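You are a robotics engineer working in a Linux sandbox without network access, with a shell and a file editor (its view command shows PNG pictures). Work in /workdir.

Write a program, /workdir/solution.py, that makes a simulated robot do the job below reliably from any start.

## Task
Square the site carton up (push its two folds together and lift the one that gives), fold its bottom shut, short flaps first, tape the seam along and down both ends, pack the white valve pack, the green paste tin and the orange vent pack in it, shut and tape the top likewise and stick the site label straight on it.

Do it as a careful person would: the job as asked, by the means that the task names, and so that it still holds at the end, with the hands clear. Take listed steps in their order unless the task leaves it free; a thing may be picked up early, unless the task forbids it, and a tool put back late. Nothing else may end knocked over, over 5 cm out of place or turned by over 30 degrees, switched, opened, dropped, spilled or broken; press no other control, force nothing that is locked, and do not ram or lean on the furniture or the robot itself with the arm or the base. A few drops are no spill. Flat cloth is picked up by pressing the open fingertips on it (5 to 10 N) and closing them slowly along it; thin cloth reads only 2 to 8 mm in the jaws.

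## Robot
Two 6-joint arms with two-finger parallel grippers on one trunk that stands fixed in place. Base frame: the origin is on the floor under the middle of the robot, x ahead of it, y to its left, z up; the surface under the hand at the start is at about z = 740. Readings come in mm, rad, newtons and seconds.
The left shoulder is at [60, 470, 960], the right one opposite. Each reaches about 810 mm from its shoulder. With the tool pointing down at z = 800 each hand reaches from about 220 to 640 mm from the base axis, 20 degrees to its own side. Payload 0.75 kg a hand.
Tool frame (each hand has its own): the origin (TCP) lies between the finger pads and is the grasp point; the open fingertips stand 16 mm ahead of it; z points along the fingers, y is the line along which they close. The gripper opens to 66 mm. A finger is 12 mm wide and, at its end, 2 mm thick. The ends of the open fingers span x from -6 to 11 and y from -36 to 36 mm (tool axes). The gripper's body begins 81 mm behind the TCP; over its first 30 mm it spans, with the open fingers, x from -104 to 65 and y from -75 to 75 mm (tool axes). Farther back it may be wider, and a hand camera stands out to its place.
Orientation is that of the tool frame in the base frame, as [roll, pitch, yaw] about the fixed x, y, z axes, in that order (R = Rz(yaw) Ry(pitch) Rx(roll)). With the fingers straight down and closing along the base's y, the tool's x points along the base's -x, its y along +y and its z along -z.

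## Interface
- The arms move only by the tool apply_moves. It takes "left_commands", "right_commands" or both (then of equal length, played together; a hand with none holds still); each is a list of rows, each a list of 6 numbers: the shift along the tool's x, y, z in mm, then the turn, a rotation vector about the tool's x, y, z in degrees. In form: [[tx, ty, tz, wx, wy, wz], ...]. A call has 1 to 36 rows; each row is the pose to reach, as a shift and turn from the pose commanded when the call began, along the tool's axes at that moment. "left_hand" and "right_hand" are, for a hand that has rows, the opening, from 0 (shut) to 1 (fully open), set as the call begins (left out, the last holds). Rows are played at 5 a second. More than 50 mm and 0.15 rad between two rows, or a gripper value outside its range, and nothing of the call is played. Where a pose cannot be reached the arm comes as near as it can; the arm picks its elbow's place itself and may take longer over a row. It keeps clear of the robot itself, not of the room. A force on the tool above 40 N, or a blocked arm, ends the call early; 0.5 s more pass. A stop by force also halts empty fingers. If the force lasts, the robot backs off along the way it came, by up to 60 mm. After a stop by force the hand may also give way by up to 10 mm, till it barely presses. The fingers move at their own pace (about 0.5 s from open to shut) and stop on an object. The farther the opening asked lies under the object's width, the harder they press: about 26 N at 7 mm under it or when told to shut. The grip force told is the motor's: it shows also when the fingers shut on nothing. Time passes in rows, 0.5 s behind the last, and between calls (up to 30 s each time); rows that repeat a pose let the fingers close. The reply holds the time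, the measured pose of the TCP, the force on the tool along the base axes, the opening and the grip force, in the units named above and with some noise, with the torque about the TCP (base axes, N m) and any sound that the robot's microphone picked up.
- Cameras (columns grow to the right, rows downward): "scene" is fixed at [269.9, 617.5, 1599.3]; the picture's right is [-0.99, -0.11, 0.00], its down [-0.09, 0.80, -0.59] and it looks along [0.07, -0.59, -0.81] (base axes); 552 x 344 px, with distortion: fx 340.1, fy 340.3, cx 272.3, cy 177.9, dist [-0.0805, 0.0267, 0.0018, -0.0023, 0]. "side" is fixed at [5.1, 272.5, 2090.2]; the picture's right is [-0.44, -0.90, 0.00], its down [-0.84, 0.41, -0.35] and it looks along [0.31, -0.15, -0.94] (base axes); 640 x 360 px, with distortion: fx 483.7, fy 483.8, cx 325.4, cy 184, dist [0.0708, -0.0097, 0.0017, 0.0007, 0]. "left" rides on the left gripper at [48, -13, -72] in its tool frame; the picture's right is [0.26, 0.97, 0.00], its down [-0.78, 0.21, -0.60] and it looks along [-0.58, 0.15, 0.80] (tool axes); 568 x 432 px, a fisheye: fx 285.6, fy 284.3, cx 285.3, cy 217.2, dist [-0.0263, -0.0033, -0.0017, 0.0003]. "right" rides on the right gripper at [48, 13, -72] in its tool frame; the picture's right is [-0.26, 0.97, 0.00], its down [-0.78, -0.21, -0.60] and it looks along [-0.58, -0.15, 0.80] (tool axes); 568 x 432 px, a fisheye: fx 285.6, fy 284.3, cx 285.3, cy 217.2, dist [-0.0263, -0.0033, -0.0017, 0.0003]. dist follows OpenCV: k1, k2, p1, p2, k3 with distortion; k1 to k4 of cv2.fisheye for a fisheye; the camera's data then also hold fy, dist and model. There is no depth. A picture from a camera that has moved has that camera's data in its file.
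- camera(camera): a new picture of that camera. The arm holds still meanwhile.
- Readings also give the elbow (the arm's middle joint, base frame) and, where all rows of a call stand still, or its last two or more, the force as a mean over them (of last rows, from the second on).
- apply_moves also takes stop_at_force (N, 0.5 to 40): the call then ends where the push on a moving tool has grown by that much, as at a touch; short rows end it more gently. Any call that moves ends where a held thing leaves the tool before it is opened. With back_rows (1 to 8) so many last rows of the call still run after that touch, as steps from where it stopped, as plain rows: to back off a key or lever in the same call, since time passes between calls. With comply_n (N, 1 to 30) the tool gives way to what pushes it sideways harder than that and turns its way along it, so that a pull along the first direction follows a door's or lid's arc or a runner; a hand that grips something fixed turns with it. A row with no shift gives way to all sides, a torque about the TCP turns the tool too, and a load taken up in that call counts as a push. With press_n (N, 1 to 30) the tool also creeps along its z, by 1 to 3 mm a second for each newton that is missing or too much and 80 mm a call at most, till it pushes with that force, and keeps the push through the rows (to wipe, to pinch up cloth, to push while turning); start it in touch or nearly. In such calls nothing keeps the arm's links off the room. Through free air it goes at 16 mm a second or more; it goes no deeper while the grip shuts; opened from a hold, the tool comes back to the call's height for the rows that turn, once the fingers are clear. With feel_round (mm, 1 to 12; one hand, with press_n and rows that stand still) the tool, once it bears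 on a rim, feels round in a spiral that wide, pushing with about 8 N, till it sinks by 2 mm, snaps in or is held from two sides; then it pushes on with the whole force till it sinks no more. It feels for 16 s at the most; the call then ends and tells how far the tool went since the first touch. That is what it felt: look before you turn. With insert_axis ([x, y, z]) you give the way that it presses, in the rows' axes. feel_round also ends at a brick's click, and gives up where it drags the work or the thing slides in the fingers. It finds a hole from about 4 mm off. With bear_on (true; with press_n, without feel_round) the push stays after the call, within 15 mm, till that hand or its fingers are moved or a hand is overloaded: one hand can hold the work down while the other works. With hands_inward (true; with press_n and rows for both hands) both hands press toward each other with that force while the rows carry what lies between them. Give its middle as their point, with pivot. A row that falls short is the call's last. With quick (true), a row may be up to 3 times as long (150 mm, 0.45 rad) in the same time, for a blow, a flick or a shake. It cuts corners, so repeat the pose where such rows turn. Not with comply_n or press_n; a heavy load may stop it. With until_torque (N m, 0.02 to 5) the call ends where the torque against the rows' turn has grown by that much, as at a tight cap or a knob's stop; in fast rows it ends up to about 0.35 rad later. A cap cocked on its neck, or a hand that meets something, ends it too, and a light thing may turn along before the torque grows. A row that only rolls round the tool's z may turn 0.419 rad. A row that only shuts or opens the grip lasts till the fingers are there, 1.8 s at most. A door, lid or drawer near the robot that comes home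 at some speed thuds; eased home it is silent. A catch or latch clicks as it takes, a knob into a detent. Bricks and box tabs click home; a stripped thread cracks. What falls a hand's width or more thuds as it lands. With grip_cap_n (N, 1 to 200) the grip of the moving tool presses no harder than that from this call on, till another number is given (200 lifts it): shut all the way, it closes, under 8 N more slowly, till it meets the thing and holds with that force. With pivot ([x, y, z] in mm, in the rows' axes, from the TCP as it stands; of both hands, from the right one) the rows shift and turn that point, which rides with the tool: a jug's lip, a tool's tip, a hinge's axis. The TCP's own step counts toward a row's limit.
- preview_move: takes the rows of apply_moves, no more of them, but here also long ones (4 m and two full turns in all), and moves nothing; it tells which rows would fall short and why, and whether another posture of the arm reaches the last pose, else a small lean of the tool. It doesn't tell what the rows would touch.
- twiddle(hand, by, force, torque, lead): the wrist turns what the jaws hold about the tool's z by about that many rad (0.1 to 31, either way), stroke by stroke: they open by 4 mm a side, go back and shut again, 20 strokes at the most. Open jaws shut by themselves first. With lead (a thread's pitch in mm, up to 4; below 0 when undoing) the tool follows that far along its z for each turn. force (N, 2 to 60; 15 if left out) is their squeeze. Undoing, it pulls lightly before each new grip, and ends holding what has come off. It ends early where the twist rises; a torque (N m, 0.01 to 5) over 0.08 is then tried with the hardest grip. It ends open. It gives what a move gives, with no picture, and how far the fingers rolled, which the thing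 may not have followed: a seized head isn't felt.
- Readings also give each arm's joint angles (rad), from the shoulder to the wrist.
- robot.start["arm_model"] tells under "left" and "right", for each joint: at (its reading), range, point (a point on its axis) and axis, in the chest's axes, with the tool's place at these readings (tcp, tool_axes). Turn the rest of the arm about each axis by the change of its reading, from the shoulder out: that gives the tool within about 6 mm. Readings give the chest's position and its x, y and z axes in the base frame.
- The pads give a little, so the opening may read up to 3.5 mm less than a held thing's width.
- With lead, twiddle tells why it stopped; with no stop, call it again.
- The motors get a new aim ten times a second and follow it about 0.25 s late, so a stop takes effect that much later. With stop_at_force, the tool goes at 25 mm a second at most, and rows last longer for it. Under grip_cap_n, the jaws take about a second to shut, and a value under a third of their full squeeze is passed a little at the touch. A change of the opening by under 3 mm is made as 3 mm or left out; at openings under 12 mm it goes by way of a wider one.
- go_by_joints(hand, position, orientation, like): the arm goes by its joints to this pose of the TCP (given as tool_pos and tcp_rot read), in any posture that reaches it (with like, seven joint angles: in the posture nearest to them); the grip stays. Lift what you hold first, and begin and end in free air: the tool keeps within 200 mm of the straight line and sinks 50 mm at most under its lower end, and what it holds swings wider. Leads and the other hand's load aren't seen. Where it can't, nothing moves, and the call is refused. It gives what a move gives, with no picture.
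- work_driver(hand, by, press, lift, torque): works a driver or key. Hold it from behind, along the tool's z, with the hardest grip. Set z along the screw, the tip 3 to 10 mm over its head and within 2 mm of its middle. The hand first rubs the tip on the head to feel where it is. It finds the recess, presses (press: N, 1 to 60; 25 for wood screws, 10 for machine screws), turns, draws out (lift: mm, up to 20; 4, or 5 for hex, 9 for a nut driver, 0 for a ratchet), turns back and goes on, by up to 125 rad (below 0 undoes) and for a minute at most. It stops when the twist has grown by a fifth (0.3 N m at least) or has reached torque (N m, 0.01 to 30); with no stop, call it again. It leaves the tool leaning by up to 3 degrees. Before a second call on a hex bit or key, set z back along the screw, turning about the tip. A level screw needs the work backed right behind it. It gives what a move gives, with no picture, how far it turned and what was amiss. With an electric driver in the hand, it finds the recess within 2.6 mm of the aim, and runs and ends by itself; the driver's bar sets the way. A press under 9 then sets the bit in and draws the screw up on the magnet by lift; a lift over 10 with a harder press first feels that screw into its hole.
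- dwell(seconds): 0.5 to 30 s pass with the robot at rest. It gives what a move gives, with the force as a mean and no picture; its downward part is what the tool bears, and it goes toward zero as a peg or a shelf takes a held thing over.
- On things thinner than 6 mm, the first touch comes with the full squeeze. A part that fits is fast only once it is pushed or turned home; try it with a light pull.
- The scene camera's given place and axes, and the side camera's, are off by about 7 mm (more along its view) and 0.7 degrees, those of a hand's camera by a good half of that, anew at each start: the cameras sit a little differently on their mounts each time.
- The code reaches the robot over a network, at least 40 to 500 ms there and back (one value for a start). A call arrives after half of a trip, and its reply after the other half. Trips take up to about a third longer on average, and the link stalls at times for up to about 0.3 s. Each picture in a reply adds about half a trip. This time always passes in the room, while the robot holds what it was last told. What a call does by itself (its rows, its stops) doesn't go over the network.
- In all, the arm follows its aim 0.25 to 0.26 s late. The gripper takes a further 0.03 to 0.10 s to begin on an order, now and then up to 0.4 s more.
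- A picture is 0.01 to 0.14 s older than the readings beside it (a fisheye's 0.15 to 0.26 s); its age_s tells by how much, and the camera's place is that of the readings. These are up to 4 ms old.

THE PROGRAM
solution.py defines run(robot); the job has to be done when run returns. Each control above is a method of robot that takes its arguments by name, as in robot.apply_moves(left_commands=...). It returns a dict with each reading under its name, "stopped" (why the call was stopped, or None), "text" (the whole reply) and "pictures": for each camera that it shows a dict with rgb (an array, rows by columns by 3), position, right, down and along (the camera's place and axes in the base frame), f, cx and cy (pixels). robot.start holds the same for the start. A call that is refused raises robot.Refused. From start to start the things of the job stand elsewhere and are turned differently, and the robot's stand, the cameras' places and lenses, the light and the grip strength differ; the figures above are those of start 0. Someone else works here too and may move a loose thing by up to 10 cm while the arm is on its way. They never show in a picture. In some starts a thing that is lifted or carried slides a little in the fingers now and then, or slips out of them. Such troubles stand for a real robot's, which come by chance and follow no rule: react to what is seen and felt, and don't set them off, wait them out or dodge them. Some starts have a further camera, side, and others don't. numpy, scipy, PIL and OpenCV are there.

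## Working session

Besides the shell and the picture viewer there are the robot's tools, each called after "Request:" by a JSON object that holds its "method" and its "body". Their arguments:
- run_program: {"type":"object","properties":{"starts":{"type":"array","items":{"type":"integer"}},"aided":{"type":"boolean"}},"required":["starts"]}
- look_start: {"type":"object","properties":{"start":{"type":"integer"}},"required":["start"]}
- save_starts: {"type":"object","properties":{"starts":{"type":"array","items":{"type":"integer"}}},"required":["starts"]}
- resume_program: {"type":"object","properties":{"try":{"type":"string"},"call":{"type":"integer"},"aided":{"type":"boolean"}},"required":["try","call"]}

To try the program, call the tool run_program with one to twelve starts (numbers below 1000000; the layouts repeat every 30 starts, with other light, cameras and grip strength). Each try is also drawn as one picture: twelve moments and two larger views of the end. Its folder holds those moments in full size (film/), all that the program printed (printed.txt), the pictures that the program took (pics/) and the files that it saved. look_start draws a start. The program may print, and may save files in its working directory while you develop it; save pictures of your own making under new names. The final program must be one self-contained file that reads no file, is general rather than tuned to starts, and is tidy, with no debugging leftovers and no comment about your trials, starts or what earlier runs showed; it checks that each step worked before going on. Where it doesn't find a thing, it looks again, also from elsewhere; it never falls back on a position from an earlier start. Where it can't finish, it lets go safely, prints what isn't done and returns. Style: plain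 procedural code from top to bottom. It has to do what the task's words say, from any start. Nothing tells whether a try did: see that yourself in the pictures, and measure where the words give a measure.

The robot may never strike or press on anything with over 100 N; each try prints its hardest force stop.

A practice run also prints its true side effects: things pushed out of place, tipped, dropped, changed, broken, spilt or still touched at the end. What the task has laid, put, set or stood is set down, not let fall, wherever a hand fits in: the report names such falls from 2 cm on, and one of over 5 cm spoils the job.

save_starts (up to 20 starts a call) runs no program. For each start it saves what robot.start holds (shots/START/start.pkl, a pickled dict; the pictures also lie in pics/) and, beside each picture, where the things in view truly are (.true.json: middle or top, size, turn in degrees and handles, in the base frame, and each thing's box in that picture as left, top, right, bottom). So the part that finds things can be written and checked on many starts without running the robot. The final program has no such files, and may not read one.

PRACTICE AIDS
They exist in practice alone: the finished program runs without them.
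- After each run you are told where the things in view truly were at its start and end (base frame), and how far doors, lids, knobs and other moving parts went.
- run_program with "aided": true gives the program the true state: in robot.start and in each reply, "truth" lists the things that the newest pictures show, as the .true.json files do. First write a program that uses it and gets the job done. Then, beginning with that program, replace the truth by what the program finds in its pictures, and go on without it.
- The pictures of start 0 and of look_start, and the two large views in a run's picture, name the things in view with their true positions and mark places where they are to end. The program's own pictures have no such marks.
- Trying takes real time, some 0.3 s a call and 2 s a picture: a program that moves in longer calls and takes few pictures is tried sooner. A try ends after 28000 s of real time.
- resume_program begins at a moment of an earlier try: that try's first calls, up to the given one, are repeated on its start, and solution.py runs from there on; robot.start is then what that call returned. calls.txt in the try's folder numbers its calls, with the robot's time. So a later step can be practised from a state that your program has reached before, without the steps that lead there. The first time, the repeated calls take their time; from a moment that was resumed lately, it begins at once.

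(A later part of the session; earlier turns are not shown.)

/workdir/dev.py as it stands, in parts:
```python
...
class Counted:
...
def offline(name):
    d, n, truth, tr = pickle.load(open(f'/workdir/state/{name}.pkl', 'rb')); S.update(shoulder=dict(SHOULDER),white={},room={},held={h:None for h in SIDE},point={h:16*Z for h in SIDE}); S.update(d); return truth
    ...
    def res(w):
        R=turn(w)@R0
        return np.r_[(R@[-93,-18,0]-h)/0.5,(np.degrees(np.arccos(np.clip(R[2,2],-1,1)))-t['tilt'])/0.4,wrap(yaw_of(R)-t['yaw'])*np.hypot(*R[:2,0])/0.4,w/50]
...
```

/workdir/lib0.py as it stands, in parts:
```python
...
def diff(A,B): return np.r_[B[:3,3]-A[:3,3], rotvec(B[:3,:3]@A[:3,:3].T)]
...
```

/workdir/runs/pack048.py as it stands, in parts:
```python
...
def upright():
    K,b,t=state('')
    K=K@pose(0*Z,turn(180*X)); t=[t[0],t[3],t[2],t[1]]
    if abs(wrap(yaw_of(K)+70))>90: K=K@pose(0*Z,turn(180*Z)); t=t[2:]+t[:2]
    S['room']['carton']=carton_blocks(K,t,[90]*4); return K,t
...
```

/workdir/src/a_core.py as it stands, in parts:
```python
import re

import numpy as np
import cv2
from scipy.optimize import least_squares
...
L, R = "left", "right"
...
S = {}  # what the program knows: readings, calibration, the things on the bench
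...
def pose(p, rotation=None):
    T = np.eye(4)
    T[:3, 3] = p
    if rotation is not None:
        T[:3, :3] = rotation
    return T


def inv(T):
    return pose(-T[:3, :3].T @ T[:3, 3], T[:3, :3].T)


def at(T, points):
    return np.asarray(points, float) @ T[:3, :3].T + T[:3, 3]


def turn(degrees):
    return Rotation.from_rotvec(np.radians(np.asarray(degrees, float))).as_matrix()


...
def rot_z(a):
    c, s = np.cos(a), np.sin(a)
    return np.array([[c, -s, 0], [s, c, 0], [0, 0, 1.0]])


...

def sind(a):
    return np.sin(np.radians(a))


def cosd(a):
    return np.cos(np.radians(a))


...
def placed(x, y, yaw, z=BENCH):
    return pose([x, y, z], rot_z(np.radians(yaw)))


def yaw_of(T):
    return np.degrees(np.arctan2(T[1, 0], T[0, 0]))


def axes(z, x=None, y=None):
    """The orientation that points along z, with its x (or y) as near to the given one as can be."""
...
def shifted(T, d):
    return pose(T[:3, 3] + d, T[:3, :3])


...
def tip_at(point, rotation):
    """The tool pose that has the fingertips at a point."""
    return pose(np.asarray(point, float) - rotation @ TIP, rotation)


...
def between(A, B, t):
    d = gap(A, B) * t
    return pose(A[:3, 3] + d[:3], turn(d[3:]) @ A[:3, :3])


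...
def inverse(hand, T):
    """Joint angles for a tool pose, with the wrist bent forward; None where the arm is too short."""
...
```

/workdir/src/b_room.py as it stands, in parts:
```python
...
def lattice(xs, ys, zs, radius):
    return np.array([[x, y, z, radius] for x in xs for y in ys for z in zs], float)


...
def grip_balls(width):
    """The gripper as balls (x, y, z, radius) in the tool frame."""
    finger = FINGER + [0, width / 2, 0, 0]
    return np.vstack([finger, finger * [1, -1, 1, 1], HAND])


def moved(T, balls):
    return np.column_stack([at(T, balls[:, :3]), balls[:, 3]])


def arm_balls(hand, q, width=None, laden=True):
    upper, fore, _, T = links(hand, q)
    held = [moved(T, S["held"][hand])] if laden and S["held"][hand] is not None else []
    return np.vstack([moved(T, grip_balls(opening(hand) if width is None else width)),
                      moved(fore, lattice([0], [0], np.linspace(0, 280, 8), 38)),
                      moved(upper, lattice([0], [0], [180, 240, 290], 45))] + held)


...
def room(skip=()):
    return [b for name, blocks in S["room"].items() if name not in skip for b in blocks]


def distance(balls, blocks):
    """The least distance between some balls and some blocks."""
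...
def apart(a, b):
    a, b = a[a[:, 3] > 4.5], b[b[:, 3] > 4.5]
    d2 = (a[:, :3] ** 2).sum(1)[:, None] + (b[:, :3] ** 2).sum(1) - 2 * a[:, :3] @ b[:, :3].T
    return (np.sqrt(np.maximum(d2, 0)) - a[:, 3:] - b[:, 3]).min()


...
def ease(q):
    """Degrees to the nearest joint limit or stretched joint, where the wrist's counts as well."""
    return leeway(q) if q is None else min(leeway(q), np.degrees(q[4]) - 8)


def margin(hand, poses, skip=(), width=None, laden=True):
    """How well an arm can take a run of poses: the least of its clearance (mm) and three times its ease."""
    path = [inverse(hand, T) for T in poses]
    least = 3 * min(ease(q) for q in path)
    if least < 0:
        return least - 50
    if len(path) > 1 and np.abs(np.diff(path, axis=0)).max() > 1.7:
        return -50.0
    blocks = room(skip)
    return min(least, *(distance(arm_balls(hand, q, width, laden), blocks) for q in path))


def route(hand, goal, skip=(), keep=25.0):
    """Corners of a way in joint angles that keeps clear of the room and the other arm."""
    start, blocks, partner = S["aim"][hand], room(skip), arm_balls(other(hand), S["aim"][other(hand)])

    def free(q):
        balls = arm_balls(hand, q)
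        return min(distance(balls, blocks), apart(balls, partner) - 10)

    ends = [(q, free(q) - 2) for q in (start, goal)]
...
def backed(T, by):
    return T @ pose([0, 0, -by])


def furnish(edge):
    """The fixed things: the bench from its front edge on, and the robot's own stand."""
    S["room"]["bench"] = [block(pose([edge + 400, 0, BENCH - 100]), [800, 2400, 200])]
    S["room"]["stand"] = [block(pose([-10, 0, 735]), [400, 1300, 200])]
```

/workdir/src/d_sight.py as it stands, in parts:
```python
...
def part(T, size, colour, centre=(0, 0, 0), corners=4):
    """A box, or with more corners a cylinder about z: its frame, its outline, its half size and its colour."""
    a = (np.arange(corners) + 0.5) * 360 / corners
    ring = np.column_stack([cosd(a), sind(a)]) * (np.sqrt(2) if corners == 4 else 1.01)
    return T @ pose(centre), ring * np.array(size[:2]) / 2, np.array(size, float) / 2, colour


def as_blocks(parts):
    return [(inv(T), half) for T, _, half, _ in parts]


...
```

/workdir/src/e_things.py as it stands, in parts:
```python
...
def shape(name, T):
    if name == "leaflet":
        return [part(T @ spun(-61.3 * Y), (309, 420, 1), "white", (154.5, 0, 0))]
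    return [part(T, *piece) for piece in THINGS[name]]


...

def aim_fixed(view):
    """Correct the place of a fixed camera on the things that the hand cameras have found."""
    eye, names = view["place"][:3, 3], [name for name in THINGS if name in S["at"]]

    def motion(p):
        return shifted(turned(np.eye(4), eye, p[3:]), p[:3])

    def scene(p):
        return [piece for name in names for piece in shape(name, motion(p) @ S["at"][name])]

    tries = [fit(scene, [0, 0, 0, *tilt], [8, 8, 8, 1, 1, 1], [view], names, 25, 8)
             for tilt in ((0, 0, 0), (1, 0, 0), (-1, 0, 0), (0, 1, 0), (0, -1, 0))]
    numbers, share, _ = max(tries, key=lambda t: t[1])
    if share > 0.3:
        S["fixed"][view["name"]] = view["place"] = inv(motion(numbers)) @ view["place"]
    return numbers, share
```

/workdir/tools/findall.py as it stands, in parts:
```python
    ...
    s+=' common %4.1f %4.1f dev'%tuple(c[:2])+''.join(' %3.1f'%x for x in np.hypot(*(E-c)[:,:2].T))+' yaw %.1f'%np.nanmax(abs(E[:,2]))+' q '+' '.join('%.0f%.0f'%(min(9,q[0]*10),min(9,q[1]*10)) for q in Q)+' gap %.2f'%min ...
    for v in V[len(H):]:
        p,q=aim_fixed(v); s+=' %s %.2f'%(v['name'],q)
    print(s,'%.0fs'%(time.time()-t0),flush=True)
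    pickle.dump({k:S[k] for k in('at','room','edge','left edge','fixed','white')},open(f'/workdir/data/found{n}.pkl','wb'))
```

View /workdir/view/a.png

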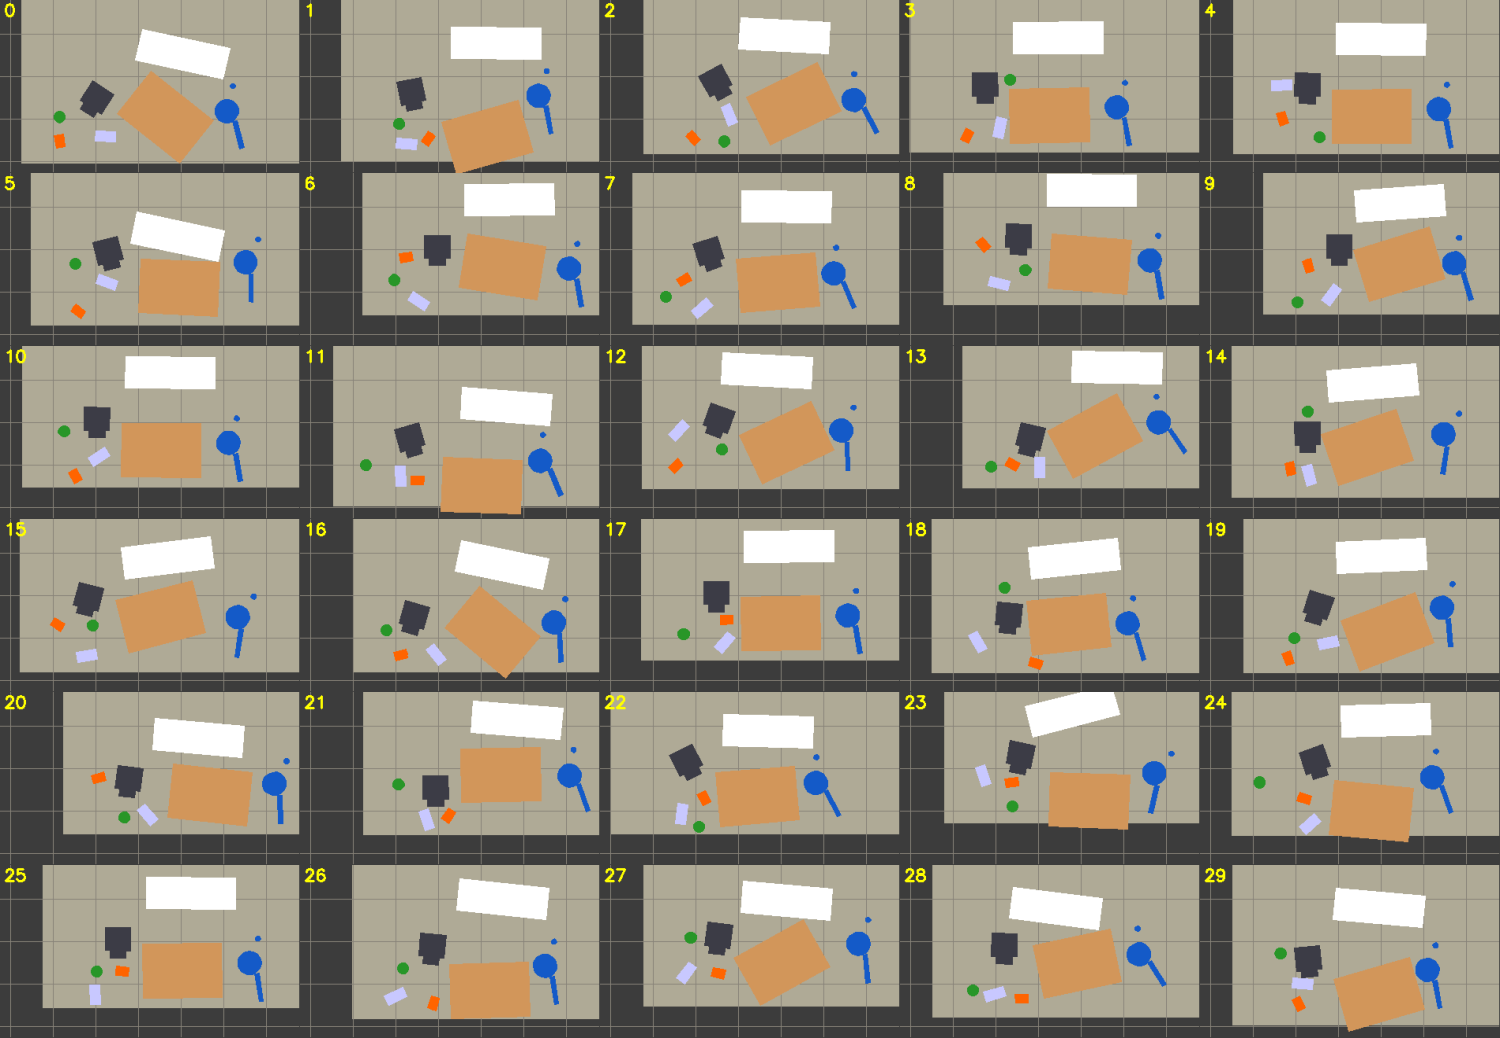

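```bash
cd /workdir && mkdir -p old && cp -r src old/src_ctx6 && cp dev.py old/dev_ctx6.py
cat > src/c_carton.py <<'E'


# ---------------------------------------------------------------- the carton's shape

LENGTH, WIDTH, HEIGHT, BOARD, FLAP = 227.0, 157.0, 105.5, 3.5, 76.0
STILTS = 51.0 + FLAP  # height of the carton's middle when it stands on straight flaps
FAR, BACK, NEAR, FRONT = range(4)  # its sides, along +x, +y, -x and -y; FAR and NEAR are the short ones
OPEN, SHUT = (0, 0, 0, 0), (90, 90, 90, 90)


def carton(K, upper=OPEN, lower=OPEN, shear=0.0):
    """K is its middle, with x along its length and z toward the upper flaps; flaps count degrees inward."""
    return dict(K=K, upper=np.array(upper, float), lower=np.array(lower, float), shear=shear)


def lying(B, angle, upper=OPEN, lower=OPEN):
    """The carton on its front wall, whose middle is at B, with the short walls raised by an angle."""
    return carton(B @ pose([75 * cosd(angle), 0, BOARD + 75 * sind(angle)], turn(90 * X)), upper, lower, angle - 90)


def hinge(box, side, end=1):
    """Frame of a flap's crease: x along it, y inward, z along the straight flap."""
    across = rot_z(np.radians(box["shear"])) @ Y
    if side in (FAR, NEAR):
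        out, middle, rise = (1 - side) * np.cross(across, Z), (1 - side) * 110 * X, 47.0
    else:
        out, middle, rise = (2 - side) * Y, (2 - side) * 75 * across, 51.0
    return box["K"] @ pose(middle + out * BOARD / 2 + end * rise * Z, np.column_stack([np.cross(-out, end * Z), -out, end * Z]))


def flap(box, side, angle, end=1):
    """Frame of a flap that is folded inward by an angle."""
    return hinge(box, side, end) @ pose(np.zeros(3), rot_x(-np.radians(angle)))


def carton_parts(box, without=()):
    parts = []
    for side in range(4):
        span, rise = (150, 47) if side in (FAR, NEAR) else (220, 51)
        parts.append(part(hinge(box, side), [span + 2, BOARD, 2 * rise + 2], "card", [0, 0, -rise]))
        parts += [part(flap(box, side, box[name][side], end), [span - 4, BOARD, FLAP], "card", [0, 0, FLAP / 2])
                  for end, name in ((1, "upper"), (-1, "lower")) if end < 0 or side not in without]
    return parts


def outline(parts, spacing=30.0):
    """Balls along the edges of some flat parts."""
    balls = []
    for T, _, half, _ in parts:
        steps = [np.linspace(-h, h, int(2 * h / spacing) + 2) if h > 5 else [0.0] for h in half]
        points = lattice(*steps, 2.0)
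        balls.append(moved(T, points[(np.abs(points[:, :3]) > half - 1e-6).any(1)]))
    return np.vstack(balls)
E
python - <<'E'
s=open('/workdir/src/a_core.py').read()
s=s.replace('''def sind(a):''','''def rot_x(a):
    c, s = np.cos(a), np.sin(a)
    return np.array([[1.0, 0, 0], [0, c, -s], [0, s, c]])


def sind(a):''')
s=s.replace("import re\n\n","import re\nfrom itertools import product\n\n")
open('/workdir/src/a_core.py','w').write(s)
s=open('/workdir/src/b_room.py').read()
a=s.index('def margin('); b=s.index('def route(')
s=s[:a]+'''def margin(hand, poses, skip=(), width=None, beside=None, extra=()):
    """How well an arm can take a run of poses: the least of its clearance (mm) and three times its ease.

    It is to keep clear of the room, of some extra blocks and of the balls beside it."""
    path = [inverse(hand, T) for T in poses]
    least = 3 * min(ease(q) for q in path)
    if least < 0:
        return least - 50
    if len(path) > 1 and np.abs(np.diff(path, axis=0)).max() > 1.7:
        return -50.0
    blocks = room(skip) + list(extra)
    for q in path:
        balls = arm_balls(hand, q, width)
        least = min(least, distance(balls, blocks), 999 if beside is None else apart(balls, beside))
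    return least


def choose(rate, options, enough=15.0):
    """The first option that is rated well enough, or else the best one; with its rating."""
    best = (-9999.0, None)
    for option in options:
        best = max(best, (rate(*option), option), key=lambda b: b[0])
        if best[0] >= enough:
            break
    return best


'''+s[b:]
open('/workdir/src/b_room.py','w').write(s)
s=open('/workdir/src/e_things.py').read()
a=s.index('def aim_fixed'); open('/workdir/old/aim_fixed.py','w').write(s[a:]); open('/workdir/src/e_things.py','w').write(s[:a].rstrip()+'\n')
s=open('/workdir/tools/findall.py').read()
s=s.replace("""    for v in V[len(H):]:
        p,q=aim_fixed(v); s+=' %s %.2f'%(v['name'],q)
""","")
open('/workdir/tools/findall.py','w').write(s)
E
cat > /tmp/e.py <<'E'
import sys; sys.path.insert(0,'/workdir')
from dev import *
offline('cal4'); S['room']={}
box=carton(placed(400,-140,-40,867))
def finger_on(box,side,a,tilt,r,w,lean,sg,u=0):
    H=hinge(box,side); R=turn(-tilt*X)@axes([sind(lean),0,-cosd(lean)],y=sg*Y)
    p=at(inv(H)@flap(box,side,a),[u,-BOARD/2,r])
    return H@tip_at(p+R[:,1]*sg*w/2,R)
steps=[(0,0,52,40),(26,26,52,3.5),(53,53,52,3.5),(57,42,52,11),(62,30,52,19),(72,15,52,28),(90,0,52,34),(135,0,44,34)]
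for side,up in((2,[0,0,0,0]),(0,[0,0,75,0])):
    box['upper']=np.array(up,float); bl=as_blocks(carton_parts(box,[side])); res=[]
    for lean,sg,u in product((-30,-20,-15,-10,0,10,15,20,30),(1,-1),(-40,-30,-20,0,20,30,40)):
        c=min(distance(moved(finger_on(box,side,*s,lean,sg,u),grip_balls(s[3])),bl) for s in steps)
        e=min(ease(inverse(R,finger_on(box,side,*s,lean,sg,u))) for s in steps)
        res.append((round(c,1),lean,sg,u,round(e)))
    print(side,sorted(res,reverse=True)[:24])
E
python /tmp/e.py | sed 's/np.float64//g; s/[()]//g'
```

```text
2 [15.4, 15, 1, 30, -4, 15.4, -15, -1, -30, 29, 13.8, 20, 1, 40, -4, 13.8, -20, -1, -40, 30, 13.6, 15, 1, 40, -4, 13.6, -15, -1, -40, 27, 13.4, 10, 1, 20, -4, 13.4, -10, -1, -20, 27, 12.1, 20, 1, 30, -4, 12.1, -20, -1, -30, 32, 11.5, 10, 1, 30, -4, 11.5, -10, -1, -30, 26, 10.4, 30, 1, 40, -4, 10.4, 10, 1, 40, -4, 10.4, -10, -1, -40, 24, 10.4, -30, -1, -40, 21, 8.8, 15, 1, 20, -4, 8.8, -15, -1, -20, 30, 5.8, 0, 1, 40, -4, 5.8, 0, -1, -40, 16, 3.9, 0, 1, 0, -4, 3.9, 0, -1, 0, 24, 3.4, 0, 1, 20, -4, 3.4, 0, -1, -20, 21]
0 [9.0, 10, 1, 40, 21, 9.0, 10, 1, 30, 22, 9.0, 10, 1, 20, 24, 9.0, -10, -1, -20, -4, 9.0, -10, -1, -30, -5, 9.0, -10, -1, -40, -5, 7.0, 15, 1, 40, 24, 7.0, 15, 1, 30, 26, 7.0, 15, 1, 20, 27, 7.0, -15, -1, -20, -3, 7.0, -15, -1, -30, -4, 7.0, -15, -1, -40, -5, 5.8, 0, 1, 40, 12, 5.8, 0, -1, -40, -4, 4.4, 20, 1, 40, 27, 4.4, 20, 1, 30, 29, 4.4, -20, -1, -30, -3, 4.4, -20, -1, -40, -4, 3.9, 0, 1, 0, 21, 3.9, 0, -1, 0, -5, 3.4, 0, 1, 20, 17, 3.4, 0, -1, -20, -4, 2.1, 20, 1, 20, 30, 2.1, 0, 1, 30, 14]
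```

```bash
cd /workdir && cat > src/f_poses.py <<'E'


# ---------------------------------------------------------------- the hands' poses at the carton

def stop_finger(B, lean, sense, back=0.0):
    """The shut left fingers on the bench against the left fold of the flat carton."""
    return B @ tip_at([-112 - back, 0, 1.5 + 5 * sind(lean)], turn(-lean * X) @ axes([sind(33), 0, cosd(147)], x=-sense * Y))


def fold_fork(B, angle, lean, back=0.0, low=2.0):
    """The right fingers, 24 mm apart, astride the right fold; the lower tip lies low mm under the top at first."""
    tilt = min(25 + angle / 2, 50, 90 - angle / 2)
    depth = min(24 * sind(tilt), low + angle / 2)
    under = max(depth - BOARD - BOARD * cosd(angle), 0) / np.tan(np.radians(max(angle, 90 - tilt)))
    lower = np.array([110 + (150 * cosd(angle) + BOARD * sind(angle) - under) + back, 0, 7 + 150 * sind(angle) - depth])
    rotation = turn(-tilt * -Y) @ turn(-lean * X) @ axes(-Z, x=-Y)
    return B @ tip_at(lower + 12 * np.array([-cosd(tilt), 0, sind(tilt)]), rotation)


def deep_pinch(box, side, along, slant, sense, depth=86.0, pitch=0.0):
    """The fingers astride an upper flap, down to the wall under it."""
    depth -= abs(slant) / 5
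    rotation = turn(pitch * X) @ axes([sind(slant), 0, -cosd(slant)], y=sense * Y)
    return hinge(box, side) @ tip_at([along - (86 - depth) * np.tan(np.radians(slant)), 0, FLAP - depth], rotation)


def finger_on(box, side, angle, tilt, width, reach=52.0):
    """The right hand with its outer fingertip on the outside of a flap, and its body leaning inward by a tilt."""
    lean, sense, along = {NEAR: (-13, -1, -30), FAR: (13, 1, 30), FRONT: (0, 1, 10)}[side]
    rotation = turn(-tilt * X) @ axes([sind(lean), 0, -cosd(lean)], y=sense * Y)
    point = turn(-angle * X) @ [along, -BOARD / 2, reach]
    return hinge(box, side) @ tip_at(point + rotation[:, 1] * sense * width / 2, rotation)


def end_pinch(box, angle, slope, sense):
    """The left hand on the near end of the back flap."""
    return flap(box, BACK, angle) @ tip_at([78, 0, 55], axes([-cosd(slope), 0, -sind(slope)], y=sense * Y))


def wedge(box, height):
    """The open right fingers between the tips of the short flaps."""
    return box["K"] @ tip_at([0, 5, 47 + height], axes([0, sind(2), -cosd(2)], x=-Y))


def on_top(K, x, y, heading, tilt, camera_up, height=0.0):
    """Fingertips side by side on the shut carton's top; the tool points along a heading, tilted from upright."""
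    way = np.array([cosd(heading), sind(heading), 0])
    return K @ tip_at([x, y, HEIGHT / 2 + 5 * sind(tilt) + height], axes(way * sind(tilt) - Z * cosd(tilt), x=camera_up * way))


GUN_GRIP = pose([-58, -18, 23], axes([1, 0, -1], x=X + Z))  # the tool in the gun's frame
ROLLER = np.array([141.0, -50, 29])
GUN_BALLS = np.vstack([lattice(np.linspace(-142, -30, 7), [-18], [29], 12), lattice([141], [-50], [15, 29, 43], 12.5),
                       lattice([100, 120], [-30], [13, 29, 45], 12),
                       [[34 + 40 * cosd(a), 8 + 40 * sind(a), z, 15] for a in range(0, 360, 30) for z in (19, 39)]])


def gun_on(K, x, z, pitch):
    """The gun's frame with its roller's axle at x and z in the plane of the seam, nose down by a pitch."""
    rotation = turn(pitch * Y) @ turn(90 * X)
    return K @ pose(np.array([x, 0, z]) - rotation @ ROLLER, rotation)


def on_edge(K, end, tilt, sense, skew, width=44.0):
    """Open fingers astride an upright edge, the far front one (end 1) or the near back one (-1)."""
    inward = end * np.array([-cosd(45 + skew), sind(45 + skew), 0])
    middle = end * np.array([LENGTH - width * sind(45 + skew), width * cosd(45 + skew) - WIDTH, 0]) / 2
    return K @ tip_at(middle - 20 * Z - inward * (5 + 4 * abs(sind(tilt))),
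                      axes(inward * cosd(tilt) - Z * sind(tilt), y=sense * np.cross(Z, inward)))


def label_grip(tilt=22.0):
    """The left tool in the label's frame, pinching its near end."""
    return tip_at([-42, 0, 0], axes([cosd(tilt), 0, -sind(tilt)], y=-Z))
E
cat > /tmp/e.py <<'E'
import sys; sys.path.insert(0,'/workdir')
from dev import *
offline('cal4'); S['room']={}; furnish(190); S['offset']={h:np.zeros(6) for h in SIDE}; S['shoulder']=dict(SHOULDER)
E=lambda h,P:min(ease(inverse(h,T)) for T in P)
e=LENGTH/2+12.5; h=HEIGHT/2+12.5
def tests(K):
    b=carton(K); o={}
    o['short']=E(R,[finger_on(b,s,a,t,4) for s in(0,2) for a,t in((0,0),(53,53),(135,0))]+[backed(finger_on(b,s,0,0,4),50) for s in(0,2)])
    o['wedge']=E(R,[wedge(b,-25),wedge(b,90),finger_on(b,3,0,0,64),finger_on(b,3,90,0,64)])
    o['pinch']=max(E(L,[backed(end_pinch(b,0,sl,sg),55),end_pinch(b,0,sl,sg),end_pinch(b,66,sl,sg)]) for sl in(10,20,30) for sg in(1,-1))
    o['hold']=max(E(L,[on_top(K,-70,0,hd,t,c)]) for hd in(0,) for t in(45,55) for c in(1,-1))
    o['side']=max(E(L,[on_top(K,-10,55,hd,t,c)]) for hd in(-50,) for t in(58,) for c in(1,-1))
    o['far']=max(E(R,[gun_on(K,e+15,-12,p)@GUN_GRIP,gun_on(K,e,h,p-7)@GUN_GRIP]) for p in(75,92))
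    o['near']=E(R,[gun_on(K,0,h,62)@GUN_GRIP,gun_on(K,-106,h,32)@GUN_GRIP,gun_on(K,-e-25,-12,28)@GUN_GRIP])
    return o
for z in(867,793):
  for yaw in(-20,-30,-40,-50):
    print('z',z,'yaw',yaw)
    for x in(490,460,430,400,370):
        print(x,' '.join('%5s%3.0f'%min(((k[:5],v) for k,v in tests(placed(x,y,yaw,z)).items()),key=lambda kv:kv[1]) for y in range(-60,-270,-30)))
E
python /tmp/e.py
```

```text
z 867 yaw -20
490 short-90 short-90 short-90 short-90 short-90 short-90 short-90
460 short-90 short-90 short-90 short-90 short-90  hold-90 pinch-90
430 short-90 short-90 short-90 short  5  hold  8  hold-90 pinch-90
400 short-90 short  2  side  8  side  7  side  8  hold-90 pinch-90
370 short  5  side  7  side  5  side  4  side  4  hold -5 pinch-90
z 867 yaw -30
490 short-90 short-90 short-90 short-90 short-90  side-90  hold-90
460 short-90 short-90 short-90 short  1 short  7  side  5  hold-90
430 short-90 short -3 short  7 short 12 short 15  hold 10  hold-90
400 short  3 short 10 short 14 short 18  hold 20  hold 12  hold -2
370 short 11 short 16  side 18  side 17  side 16  hold 14  hold  3
z 867 yaw -40
490 short-90 short-90 short-90 short-90  side-90  side-90  hold-90
460 short-90 short-90 short  4 short  9  side  1  side-90  side-90
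430 wedge-90 wedge  7 short 13 short 16  side 11  side -0  side-90
400  near  3 wedge 13 wedge 18  side 21  side 16  side 10  side-90
370  near -0  near 13  near 20  side 25  side 21  side 15  side  8
z 867 yaw -50
490 short-90 short-90 wedge-90  side-90  side-90  side-90  side-90
460 short-90 wedge-90 pinch -3  side-90  side-90  side-90  side-90
430 short-90  near-90  near -0  side  5  side-90  side-90  side-90
400  near-90  near-90  near -2 pinch 11  side  6  side-90  side-90
370  near-90  near-90  near-90  near 12  side 13  side  4  side-90
z 793 yaw -20
490 short-90 short-90 short-90 short-90 short -1 pinch-90 pinch-90
460 short-90 short-90 short -1 short  7 pinch  2  hold-90 pinch-90
430 short-90 short  5  side 10  side  8 pinch  3  hold-90 pinch-90
400 short  8  side 12  side  9  side  6  side  4 pinch -5 pinch-90
370 short 15  side 12  side  9  side  5  side  2 pinch -4 pinch-90
z 793 yaw -30
490 short-90 short-90 short-90 short  3  side  5  side-90  hold-90
460 short-90 short  2 short  9 short 13 pinch 10 pinch  5  hold-90
430 short  6 short 12 short 16 pinch 16 pinch 12 pinch  6  hold -7
400 short 14 short 18  side 19 pinch 17 pinch 13 pinch  7 pinch -0
370 short 19  side 20  side 17  side 15 pinch 13 pinch  8 pinch  1
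z 793 yaw -40
490 short-90 short-90 short  6  side -0  side-90  side-90  side-90
460 wedge  0 wedge 10  side 14  side  9  side  1  side-90  side-90
430  near  6  hold 13  hold 17  side 15  side  9  side  1  side-90
400  near  4  near 14  hold 18  side 20  side 15  side  9  side -2
370  near  2  near 12  near 19 pinch 22 pinch 19  side 14  side  7
z 793 yaw -50
490 short-90  near-90  side-90  side-90  side-90  side-90  side-90
460  near-90  near-90 pinch -2  side-90  side-90  side-90  side-90
430  near-90  near-90  near  2  side  5  side-90  side-90  side-90
400  near-90  near-90  near  1  hold 11  side  5  side-90  side-90
370  near-90  near-90  near -1  near 11  side 11  side  4  side-90
```

```bash
cd /workdir && cat > src/g_plans.py <<'E'


# ---------------------------------------------------------------- planning

CARTON = ("carton", "flat carton")
MOVABLE = CARTON + GOODS


def clearance(box, skip=CARTON):
    """How far a carton would be from the other things."""
    return distance(outline(carton_parts(box)), room(("bench", "stand", *skip)))


def posture(hand, T, width):
    q = inverse(hand, T)
    return None if q is None else arm_balls(hand, q, width)


def plan_stop(B, skip=CARTON):
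    return choose(lambda *o: margin(L, [stop_finger(B, *o, 14), stop_finger(B, *o)], ("bench", *skip), 0) + 5,
                  product((0, 15, 30), (1, -1)))


def plan_fork(B, skip=CARTON):
    return choose(lambda lean: margin(R, [fold_fork(B, 0, lean, 12)] + [fold_fork(B, a, lean) for a in (20, 45, 90, 135)],
                                      ("bench", *skip), 24) + 5, product((0, 15, 30)))


def raising(box, K):
    """The carton's poses from lying to standing at K."""
    return [shifted(between(box["K"], K, t), rise * Z)
            for t, rise in ((0, 25), (0.25, 60), (0.5, 55), (0.75, 40), (1, 15), (1, 0))]


def raising_way(box, K, along, slant, sense, pitch):
    """The right hand's ways onto the upper flap of the lying carton and, with it, to K."""
    entry = [deep_pinch(box, BACK, along, slant, sense, depth, share * pitch)
             for depth, share in ((-20, 1), (20, 0.8), (50, 0.35), (88, 0))]
    return entry, [W @ inv(box["K"]) @ entry[-1] for W in raising(box, K)]


def plan_raising(box, K, skip=CARTON):
    def rate(*option):
        entry, carry = raising_way(box, K, *option)
        return margin(R, entry + carry + [backed(carry[-1], 105)], skip, 36)

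    options = sorted(product((0, -30, 30, -60, 60), (0, -10, 10, -20, 20, -30), (1, -1), (0, 20)),
                     key=lambda o: abs(o[0]) / 10 + abs(o[1]) / 3 + o[3] / 5)
    return choose(rate, options)


def plan_pinch(box, skip=CARTON):
    return choose(lambda *o: margin(L, [backed(end_pinch(box, 0, *o), 55)] + [end_pinch(box, a, *o) for a in (0, 66)], skip, 30),
                  product((20, 12, 28), (-1, 1)))


def plan_near_hold(K, skip=CARTON):
    return choose(lambda *o: margin(L, [on_top(K, -70, 0, 0, *o)], skip, 36), product((45, 55, 65), (1, -1)))


def stroke(pitch):
    """The roller's way along the seam, from the far wall to the near one: x, z and the gun's pitch."""
    x, z = LENGTH / 2 + 12.5, HEIGHT / 2 + 12.5
    return [(x + 15, -12, pitch), (x, z - 14, pitch), (x - 12.5, z, pitch - 7), (13, z, 62), (-66, z, 50), (-106, z, 32),
            (-x, z - 17, 30), (-x - 25, -12, 28)]


def plan_stroke(K, skip=CARTON):
    def rate(pitch):
        guns = [gun_on(K, *step) for step in stroke(pitch)]
        return min(margin(R, [G @ GUN_GRIP for G in guns], (*skip, "tape gun"), 22),
                   distance(np.vstack([moved(G, GUN_BALLS) for G in guns]), room((*skip, "tape gun"))))

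    return choose(rate, product((92, 84, 76)))


def plan_side_hold(K, skip=CARTON):
    guns = [gun_on(K, *step) for step in stroke(92)[3:]]
    passing = np.vstack([moved(G, GUN_BALLS) for G in guns] + [moved(G @ GUN_GRIP, grip_balls(22)) for G in guns])
    return choose(lambda x, *o: margin(L, [on_top(K, x, 55, *o)], skip, 20, passing) + 5,
                  product((0, -25), (-70, -55, -45), (55, 65), (1, -1)))


def rate_work(K, skip=CARTON):
    """How well the carton's upper end can be folded and taped at a place; the rating stops at the first bad step."""
    box = carton(K)
    steps = (lambda: margin(R, [finger_on(box, side, angle, tilt, 4) for side in (FAR, NEAR)
                                for angle, tilt in ((0, 0), (53, 53), (135, 0))] + [wedge(box, 90)], skip, 34),
             lambda: clearance(carton(K, lower=OPEN if K[2, 3] > BENCH + HEIGHT else SHUT), skip) - 15,
             lambda: plan_pinch(box, skip)[0], lambda: plan_near_hold(K, skip)[0],
             lambda: plan_stroke(K, skip)[0], lambda: plan_side_hold(K, skip)[0])
    return worst(steps)


def worst(steps):
    least = 999.0
    for step in steps:
        least = min(least, step())
        if least < 0:
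            break
    return least


def work_places(height):
    """Places for the standing carton, the handiest first."""
    x = max(395, S["edge"] + 125)
    places = product(np.arange(max(365, S["edge"] + 95), 480, 15), range(-230, -100, 15), (-36, -30, -42))
    return [(placed(*p, BENCH + height),)
            for p in sorted(places, key=lambda p: np.hypot(1.5 * (p[0] - x), p[1] + 160) + 3 * abs(p[2] + 35))]


def front_wall(F):
    return F @ pose(-75 * X)


def flat_balls(F):
    return outline(shape("flat carton", F))


def rate_flat(F, K, skip=CARTON):
    """How well the flat carton can be squared at a place and stood up at K."""
    B = front_wall(F)
    return worst((lambda: 15 + at(F, lattice([-186, 186], [-51], [0], 0)[:, :3])[:, 0].min() - S["edge"],
                  lambda: distance(flat_balls(F), room(("bench", "stand", *skip))), lambda: clearance(lying(B, 135), skip),
                  lambda: plan_stop(B, skip)[0], lambda: plan_fork(B, skip)[0],
                  lambda: min(clearance(carton(W), skip) for W in raising(lying(B, 90), K)[1:4]),
                  lambda: plan_raising(lying(B, 90), K, skip)[0]))


def plan_flat(F, K):
    """A place to square the flat carton at, as near as can be, with a clear way to it."""
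    things = room(("bench", "stand", *MOVABLE))
    keep = min(8.0, distance(flat_balls(F), things) - 2)

    def rate(G):
        way = [between(F, G, t) for t in (0.2, 0.4, 0.6, 0.8)]
        if distance(np.vstack([flat_balls(W) for W in way]), things) < keep:
            return -99.0
        return rate_flat(G, K, MOVABLE)

    yaw = yaw_of(F)
    places = [(*F[:2, 3], yaw)] + list(product(range(260, 540, 15), range(-330, 0, 15), (yaw, -100, -90, -80, -70, -60)))
    places.sort(key=lambda p: np.hypot(*(p[:2] - F[:2, 3])) + (100 + 3 * abs(p[2] - yaw)) * (p[2] != yaw))
    return choose(rate, ((placed(*p),) for p in places), 14)
E
cat > /tmp/e.py <<'E'
import sys; sys.path.insert(0,'/workdir')
from dev import *
def load(n):
    offline(f'cal{n}'); S.update(pickle.load(open(f'/workdir/data/found{n}.pkl','rb')))
for n in map(int,sys.argv[1:]):
    load(n); t0=time.time()
    m,(K,)=choose(lambda K:rate_work(K,MOVABLE),work_places(STILTS)); t1=time.time()
    F=S['at']['flat carton']; m2,(G,)=plan_flat(F,K); B=front_wall(G)
    print(n,'edge %.0f'%S['edge'],'work %.0f'%m,K[:2,3].round(),round(yaw_of(K)),'| flat %.0f'%m2,F[:2,3].round(),round(yaw_of(F)),'->',(G-F)[:2,3].round(),round(yaw_of(G)-yaw_of(F)),plan_stop(B,MOVABLE)[1],plan_fork(B,MOVABLE)[1],plan_raising(lying(B,90),K,MOVABLE)[1],'%.0fs %.0fs'%(t1-t0,time.time()-t1),flush=True)
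E
(timeout 560 python /tmp/e.py $(seq 0 14) > /tmp/f0 &  timeout 560 python /tmp/e.py $(seq 15 29) > /tmp/f1; wait); cat /tmp/f0 /tmp/f1
```

```text
0 edge 194 work 28 [ 395. -155.] -36 | flat 11 [ 409. -125.] -129 -> [ 1. 35.] 69 (15, 1) (0,) (-60, -20, 1, 20) 0s 40s
1 edge 200 work 28 [ 395. -155.] -36 | flat 14 [ 314. -228.] -74 -> [111.  48.] 14 (15, 1) (15,) (-30, -10, 1, 20) 0s 109s
2 edge 238 work 28 [ 395. -155.] -36 | flat 14 [ 471. -258.] -64 -> [-1. 18.] 0 (0, 1) (15,) (0, -10, 1, 20) 0s 1s
3 edge 244 work 15 [ 395. -155.] -36 | flat 15 [416. -52.] -89 -> [9. 7.] 19 (0, 1) (0,) (-30, -10, 1, 20) 0s 19s
4 edge 238 work 27 [ 395. -155.] -36 | flat 16 [ 411. -155.] -90 -> [-31. -25.] -10 (0, 1) (0,) (60, 0, 1, 20) 0s 31s
5 edge 244 work 28 [ 395. -155.] -36 | flat 15 [ 421. -190.] -93 -> [-26.  -5.] 0 (0, 1) (0,) (60, 0, 1, 20) 0s 1s
6 edge 292 work 22 [ 418. -155.] -36 | flat 16 [ 518. -299.] -99 -> [-48.  -1.] 29 (0, 1) (0,) (0, -30, 1, 20) 0s 7s
7 edge 248 work 28 [ 395. -155.] -36 | flat 14 [ 445. -184.] -85 -> [-35.  49.] 5 (0, 1) (0,) (-30, -10, 1, 20) 0s 20s
8 edge 340 work 32 [ 466. -155.] -36 | flat -1 [ 531. -239.] -95 -> [-46.  -1.] 15 (0, 1) (0,) (0, 0, 1, 0) 0s 54s
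9 edge 296 work 18 [ 420. -155.] -36 | flat 9 [ 530. -285.] -73 -> [-135.   30.] -17 (0, 1) (0,) (0, -30, 1, 20) 0s 13s
10 edge 296 work 20 [ 420. -155.] -36 | flat 17 [ 469. -106.] -90 -> [1. 1.] 20 (0, 1) (0,) (0, -30, 1, 20) 0s 20s
11 edge 206 work 25 [ 395. -155.] -36 | flat 10 [ 303. -202.] -92 -> [107.  82.] 22 (30, -1) (0,) (-60, -20, 1, 20) 0s 117s
12 edge 290 work 26 [ 414. -155.] -36 | flat 15 [ 503. -225.] -65 -> [-3. 45.] 0 (0, 1) (0,) (-30, -20, 1, 0) 0s 1s
13 edge 292 work 21 [ 418. -155.] -36 | flat 14 [ 536. -263.] -61 -> [-81.  -7.] 1 (0, 1) (0,) (-60, -30, 1, 20) 0s 30s
14 edge 248 work 28 [ 395. -155.] -36 | flat 19 [ 482. -135.] -71 -> [-27. -15.] 11 (15, -1) (0,) (0, -10, 1, 20) 0s 13s
15 edge 242 work 29 [ 395. -155.] -36 | flat 15 [ 500. -102.] -75 -> [  0. -18.] 0 (0, 1) (0,) (30, 0, 1, 0) 0s 0s
16 edge 242 work 29 [ 395. -155.] -36 | flat 14 [ 428. -252.] -130 -> [-3. 12.] 60 (0, 1) (30,) (-30, -10, 1, 20) 0s 8s
17 edge 296 work 19 [ 420. -155.] -36 | flat 17 [ 468. -198.] -89 -> [2. 3.] 19 (0, 1) (0,) (0, -30, 1, 20) 0s 21s
18 edge 238 work 26 [ 395. -155.] -36 | flat -0 [ 465. -142.] -84 -> [-130.   -8.] 14 (15, 1) (0,) (-60, -10, 1, 20) 0s 13s
19 edge 238 work 26 [ 395. -155.] -36 | flat 15 [ 429. -229.] -69 -> [-4. 34.] 9 (15, 1) (0,) (-30, -10, 1, 20) 0s 21s
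20 edge 292 work 23 [ 418. -155.] -36 | flat 14 [ 476. -335.] -96 -> [-81.  50.] 0 (0, 1) (0,) (30, -30, 1, 20) 0s 1s
21 edge 290 work 18 [ 414. -155.] -36 | flat 13 [ 570. -292.] -89 -> [-130.  -38.] 29 (15, -1) (15,) (-30, -20, 1, 20) 0s 16s
22 edge 292 work 23 [ 418. -155.] -36 | flat 14 [469. -88.] -85 -> [-44.  13.] 0 (0, 1) (0,) (-60, -30, 1, 20) 0s 3s
23 edge 344 work 28 [ 468. -155.] -36 | flat -0 [ 448. -237.] -92 -> [-8. -3.] 22 (0, 1) (0,) (0, 0, 1, 0) 0s 75s
24 edge 286 work 27 [ 412. -155.] -36 | flat 15 [ 398. -152.] -95 -> [12. 77.] 0 (0, 1) (0,) (-60, -20, 1, 20) 0s 9s
25 edge 290 work 23 [ 414. -155.] -36 | flat 17 [ 463. -204.] -89 -> [ 7. -6.] 19 (0, 1) (15,) (0, -30, 1, 20) 0s 23s
26 edge 236 work 26 [ 395. -155.] -36 | flat 15 [ 369. -240.] -88 -> [56. 45.] 18 (0, 1) (15,) (-30, -10, 1, 20) 0s 69s
27 edge 296 work 18 [ 420. -155.] -36 | flat 17 [ 501. -203.] -61 -> [-16.  -7.] 0 (0, 1) (0,) (0, -30, 1, 20) 0s 1s
28 edge 244 work 29 [ 395. -155.] -36 | flat 15 [ 495. -181.] -78 -> [-70.   1.] 0 (0, 1) (0,) (30, 0, 1, 20) 0s 1s
29 edge 206 work 25 [ 395. -155.] -36 | flat 13 [ 351. -190.] -74 -> [59. 55.] 14 (15, 1) (15,) (-60, -20, 1, 20) 0s 81s
```

```bash
cd /workdir && cat > /tmp/e.py <<'E'
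import sys; sys.path.insert(0,'/workdir')
from dev import *
offline('cal4'); S['room']={}; furnish(190); S['offset']={h:np.zeros(6) for h in SIDE}; S['shoulder']=dict(SHOULDER)
K=placed(410,-155,-36,867); box=lying(placed(400,0,-90),90)
ok=[]
for side in (BACK,FAR):
  for o in product((0,-30,30,-60,60,-85,85) if side==BACK else (0,-25,25,-50,50),(0,-10,10,-20,20,-30,30),(1,-1),(0,20)):
    en=[deep_pinch(box,side,*o[:3],d,s*o[3]) for d,s in((-20,1),(20,.8),(50,.35),(88,0))]
    c=min(distance(moved(T,grip_balls(36)),as_blocks(carton_parts(box))) for T in en)
    if c>1: ok.append((side,)+o)
print(len(ok),[o[:4] for o in ok if o[4]==0])
def rate(box,side,*o):
    en=[deep_pinch(box,side,*o[:3],d,s*o[3]) for d,s in((-20,1),(20,.8),(50,.35),(88,0))]
    return margin(R,en+[W@inv(box['K'])@en[-1] for W in raising(box,K)],(),36)
for side in (BACK,FAR):
 for yaw in(-60,-75,-90,-105):
  print('side',side,'yaw',yaw)
  for x in(530,490,450,410,370):
    print(x,' '.join('%4.0f'%choose(lambda *o:rate(lying(front_wall(placed(x,y,yaw)),90),*o),[o for o in ok if o[0]==side],25)[0] for y in range(-40,-340,-50)))
E
python /tmp/e.py
```

```text
0 []
side 1 yaw -60
530 -9999 -9999 -9999 -9999 -9999 -9999
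490 -9999 -9999 -9999 -9999 -9999 -9999
450 -9999 -9999 -9999 -9999 -9999 -9999
410 -9999 -9999 -9999 -9999 -9999 -9999
370 -9999 -9999 -9999 -9999 -9999 -9999
side 1 yaw -75
530 -9999 -9999 -9999 -9999 -9999 -9999
490 -9999 -9999 -9999 -9999 -9999 -9999
450 -9999 -9999 -9999 -9999 -9999 -9999
410 -9999 -9999 -9999 -9999 -9999 -9999
370 -9999 -9999 -9999 -9999 -9999 -9999
side 1 yaw -90
530 -9999 -9999 -9999 -9999 -9999 -9999
490 -9999 -9999 -9999 -9999 -9999 -9999
450 -9999 -9999 -9999 -9999 -9999 -9999
410 -9999 -9999 -9999 -9999 -9999 -9999
370 -9999 -9999 -9999 -9999 -9999 -9999
side 1 yaw -105
530 -9999 -9999 -9999 -9999 -9999 -9999
490 -9999 -9999 -9999 -9999 -9999 -9999
450 -9999 -9999 -9999 -9999 -9999 -9999
410 -9999 -9999 -9999 -9999 -9999 -9999
370 -9999 -9999 -9999 -9999 -9999 -9999
side 0 yaw -60
530 -9999 -9999 -9999 -9999 -9999 -9999
490 -9999 -9999 -9999 -9999 -9999 -9999
450 -9999 -9999 -9999 -9999 -9999 -9999
410 -9999 -9999 -9999 -9999 -9999 -9999
370 -9999 -9999 -9999 -9999 -9999 -9999
side 0 yaw -75
530 -9999 -9999 -9999 -9999 -9999 -9999
490 -9999 -9999 -9999 -9999 -9999 -9999
450 -9999 -9999 -9999 -9999 -9999 -9999
410 -9999 -9999 -9999 -9999 -9999 -9999
370 -9999 -9999 -9999 -9999 -9999 -9999
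side 0 yaw -90
530 -9999 -9999 -9999 -9999 -9999 -9999
490 -9999 -9999 -9999 -9999 -9999 -9999
450 -9999 -9999 -9999 -9999 -9999 -9999
410 -9999 -9999 -9999 -9999 -9999 -9999
370 -9999 -9999 -9999 -9999 -9999 -9999
side 0 yaw -105
530 -9999 -9999 -9999 -9999 -9999 -9999
490 -9999 -9999 -9999 -9999 -9999 -9999
450 -9999 -9999 -9999 -9999 -9999 -9999
410 -9999 -9999 -9999 -9999 -9999 -9999
370 -9999 -9999 -9999 -9999 -9999 -9999
```

```bash
cd /workdir && cat > /tmp/e2.py <<'E'
import sys; sys.path.insert(0,'/workdir')
from dev import *
box=lying(placed(400,0,-90),90)
for sense in (1,-1):
 for along in(0,60,85,100):
  out=[]
  for slant in (-40,-30,-20,-10,0,10,20,30,40):
    d=max(d for d in range(40,95) if distance(moved(hinge(box,BACK)@tip_at([along,0,FLAP-d],axes([sind(slant),0,-cosd(slant)],y=sense*Y)),grip_balls(36)),as_blocks(carton_parts(box)))>0 or d==40)
    out.append(d)
  print(sense,along,out)
E
python /tmp/e2.py; cat runs/025_start4/printed.txt | head -20
```

```text
1 0 [56, 67, 80, 85, 81, 72, 59, 44, 40]
1 60 [40, 43, 66, 85, 81, 72, 59, 44, 40]
1 85 [40, 40, 40, 45, 64, 72, 59, 44, 40]
1 100 [40, 40, 40, 40, 40, 52, 59, 44, 40]
-1 0 [40, 44, 59, 72, 81, 85, 80, 67, 56]
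-1 60 [40, 47, 71, 75, 81, 85, 73, 47, 40]
-1 85 [40, 40, 40, 48, 82, 85, 73, 47, 40]
-1 100 [40, 40, 40, 40, 40, 67, 73, 47, 40]
start K [406.8 -33.6 818.7] yaw -89.4 tilt 90.0 bot [0.2 0.1 1.3 1.1] top [ 0.4 -7.4 12.   1.1] wall 91.2 err 2 
2.6
pinched K [411.6 -34.4 818.4] yaw -91.1 tilt 90.0 bot [0.2 0.3 1.3 1.1] top [ 0.4 -7.4 12.   1.1] wall 89.9 err 1 
0 K [412.9 -37.7 838.1] yaw -91.7 tilt 89.9 bot [0.2 0.3 1.3 1.1] top [ 0.4 -7.4 12.   1.1] wall 89.2 err 1 
 R [354.  -33.1 914.8] F [ 0.5  9.1 -7.6] w 2.6 lag [0. 0. 0.]
2 K [405.9 -94.3 900.4] yaw -65.5 tilt 48.9 bot [0.2 0.3 1.3 1.1] top [ 0.4 -7.4 12.   1.1] wall 86.6 err 3 
 R [402.8 -74.2 992.6] F [ 0.1  2.4 -3.4] w 3.0 lag [0. 0. 0.]
4 K [ 397.6 -169.5  878.6] yaw -34.0 tilt 2.4 bot [0.2 1.4 1.3 1.1] top [ 0.4 -7.4 12.1  1.1] wall 88.7 err 1 
 R [ 431.3 -104.3  933. ] F [ -8.3 -10.3  -4.2] w 2.6 lag [0. 0. 0.]
5 K [ 399.9 -164.2  869.1] yaw -33.7 tilt 1.7 bot [0.2 2.1 1.3 1.1] top [ 0.4 -6.3 12.1  1.1] wall 88.1 err 2 
 R [ 433.9 -100.1  924.5] F [ 6.7  6.5 11.9] w 2.6 lag [0. 0. 0.]
standing K [ 400.1 -167.9  866.2] yaw -34.7 tilt 0.1 bot [0.2 1.2 1.3 1.1] top [ 0.4 -6.9 12.1  1.1] wall 88.7 err 1 
CHECKPOINT up4 try 025_start4 call 162
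```

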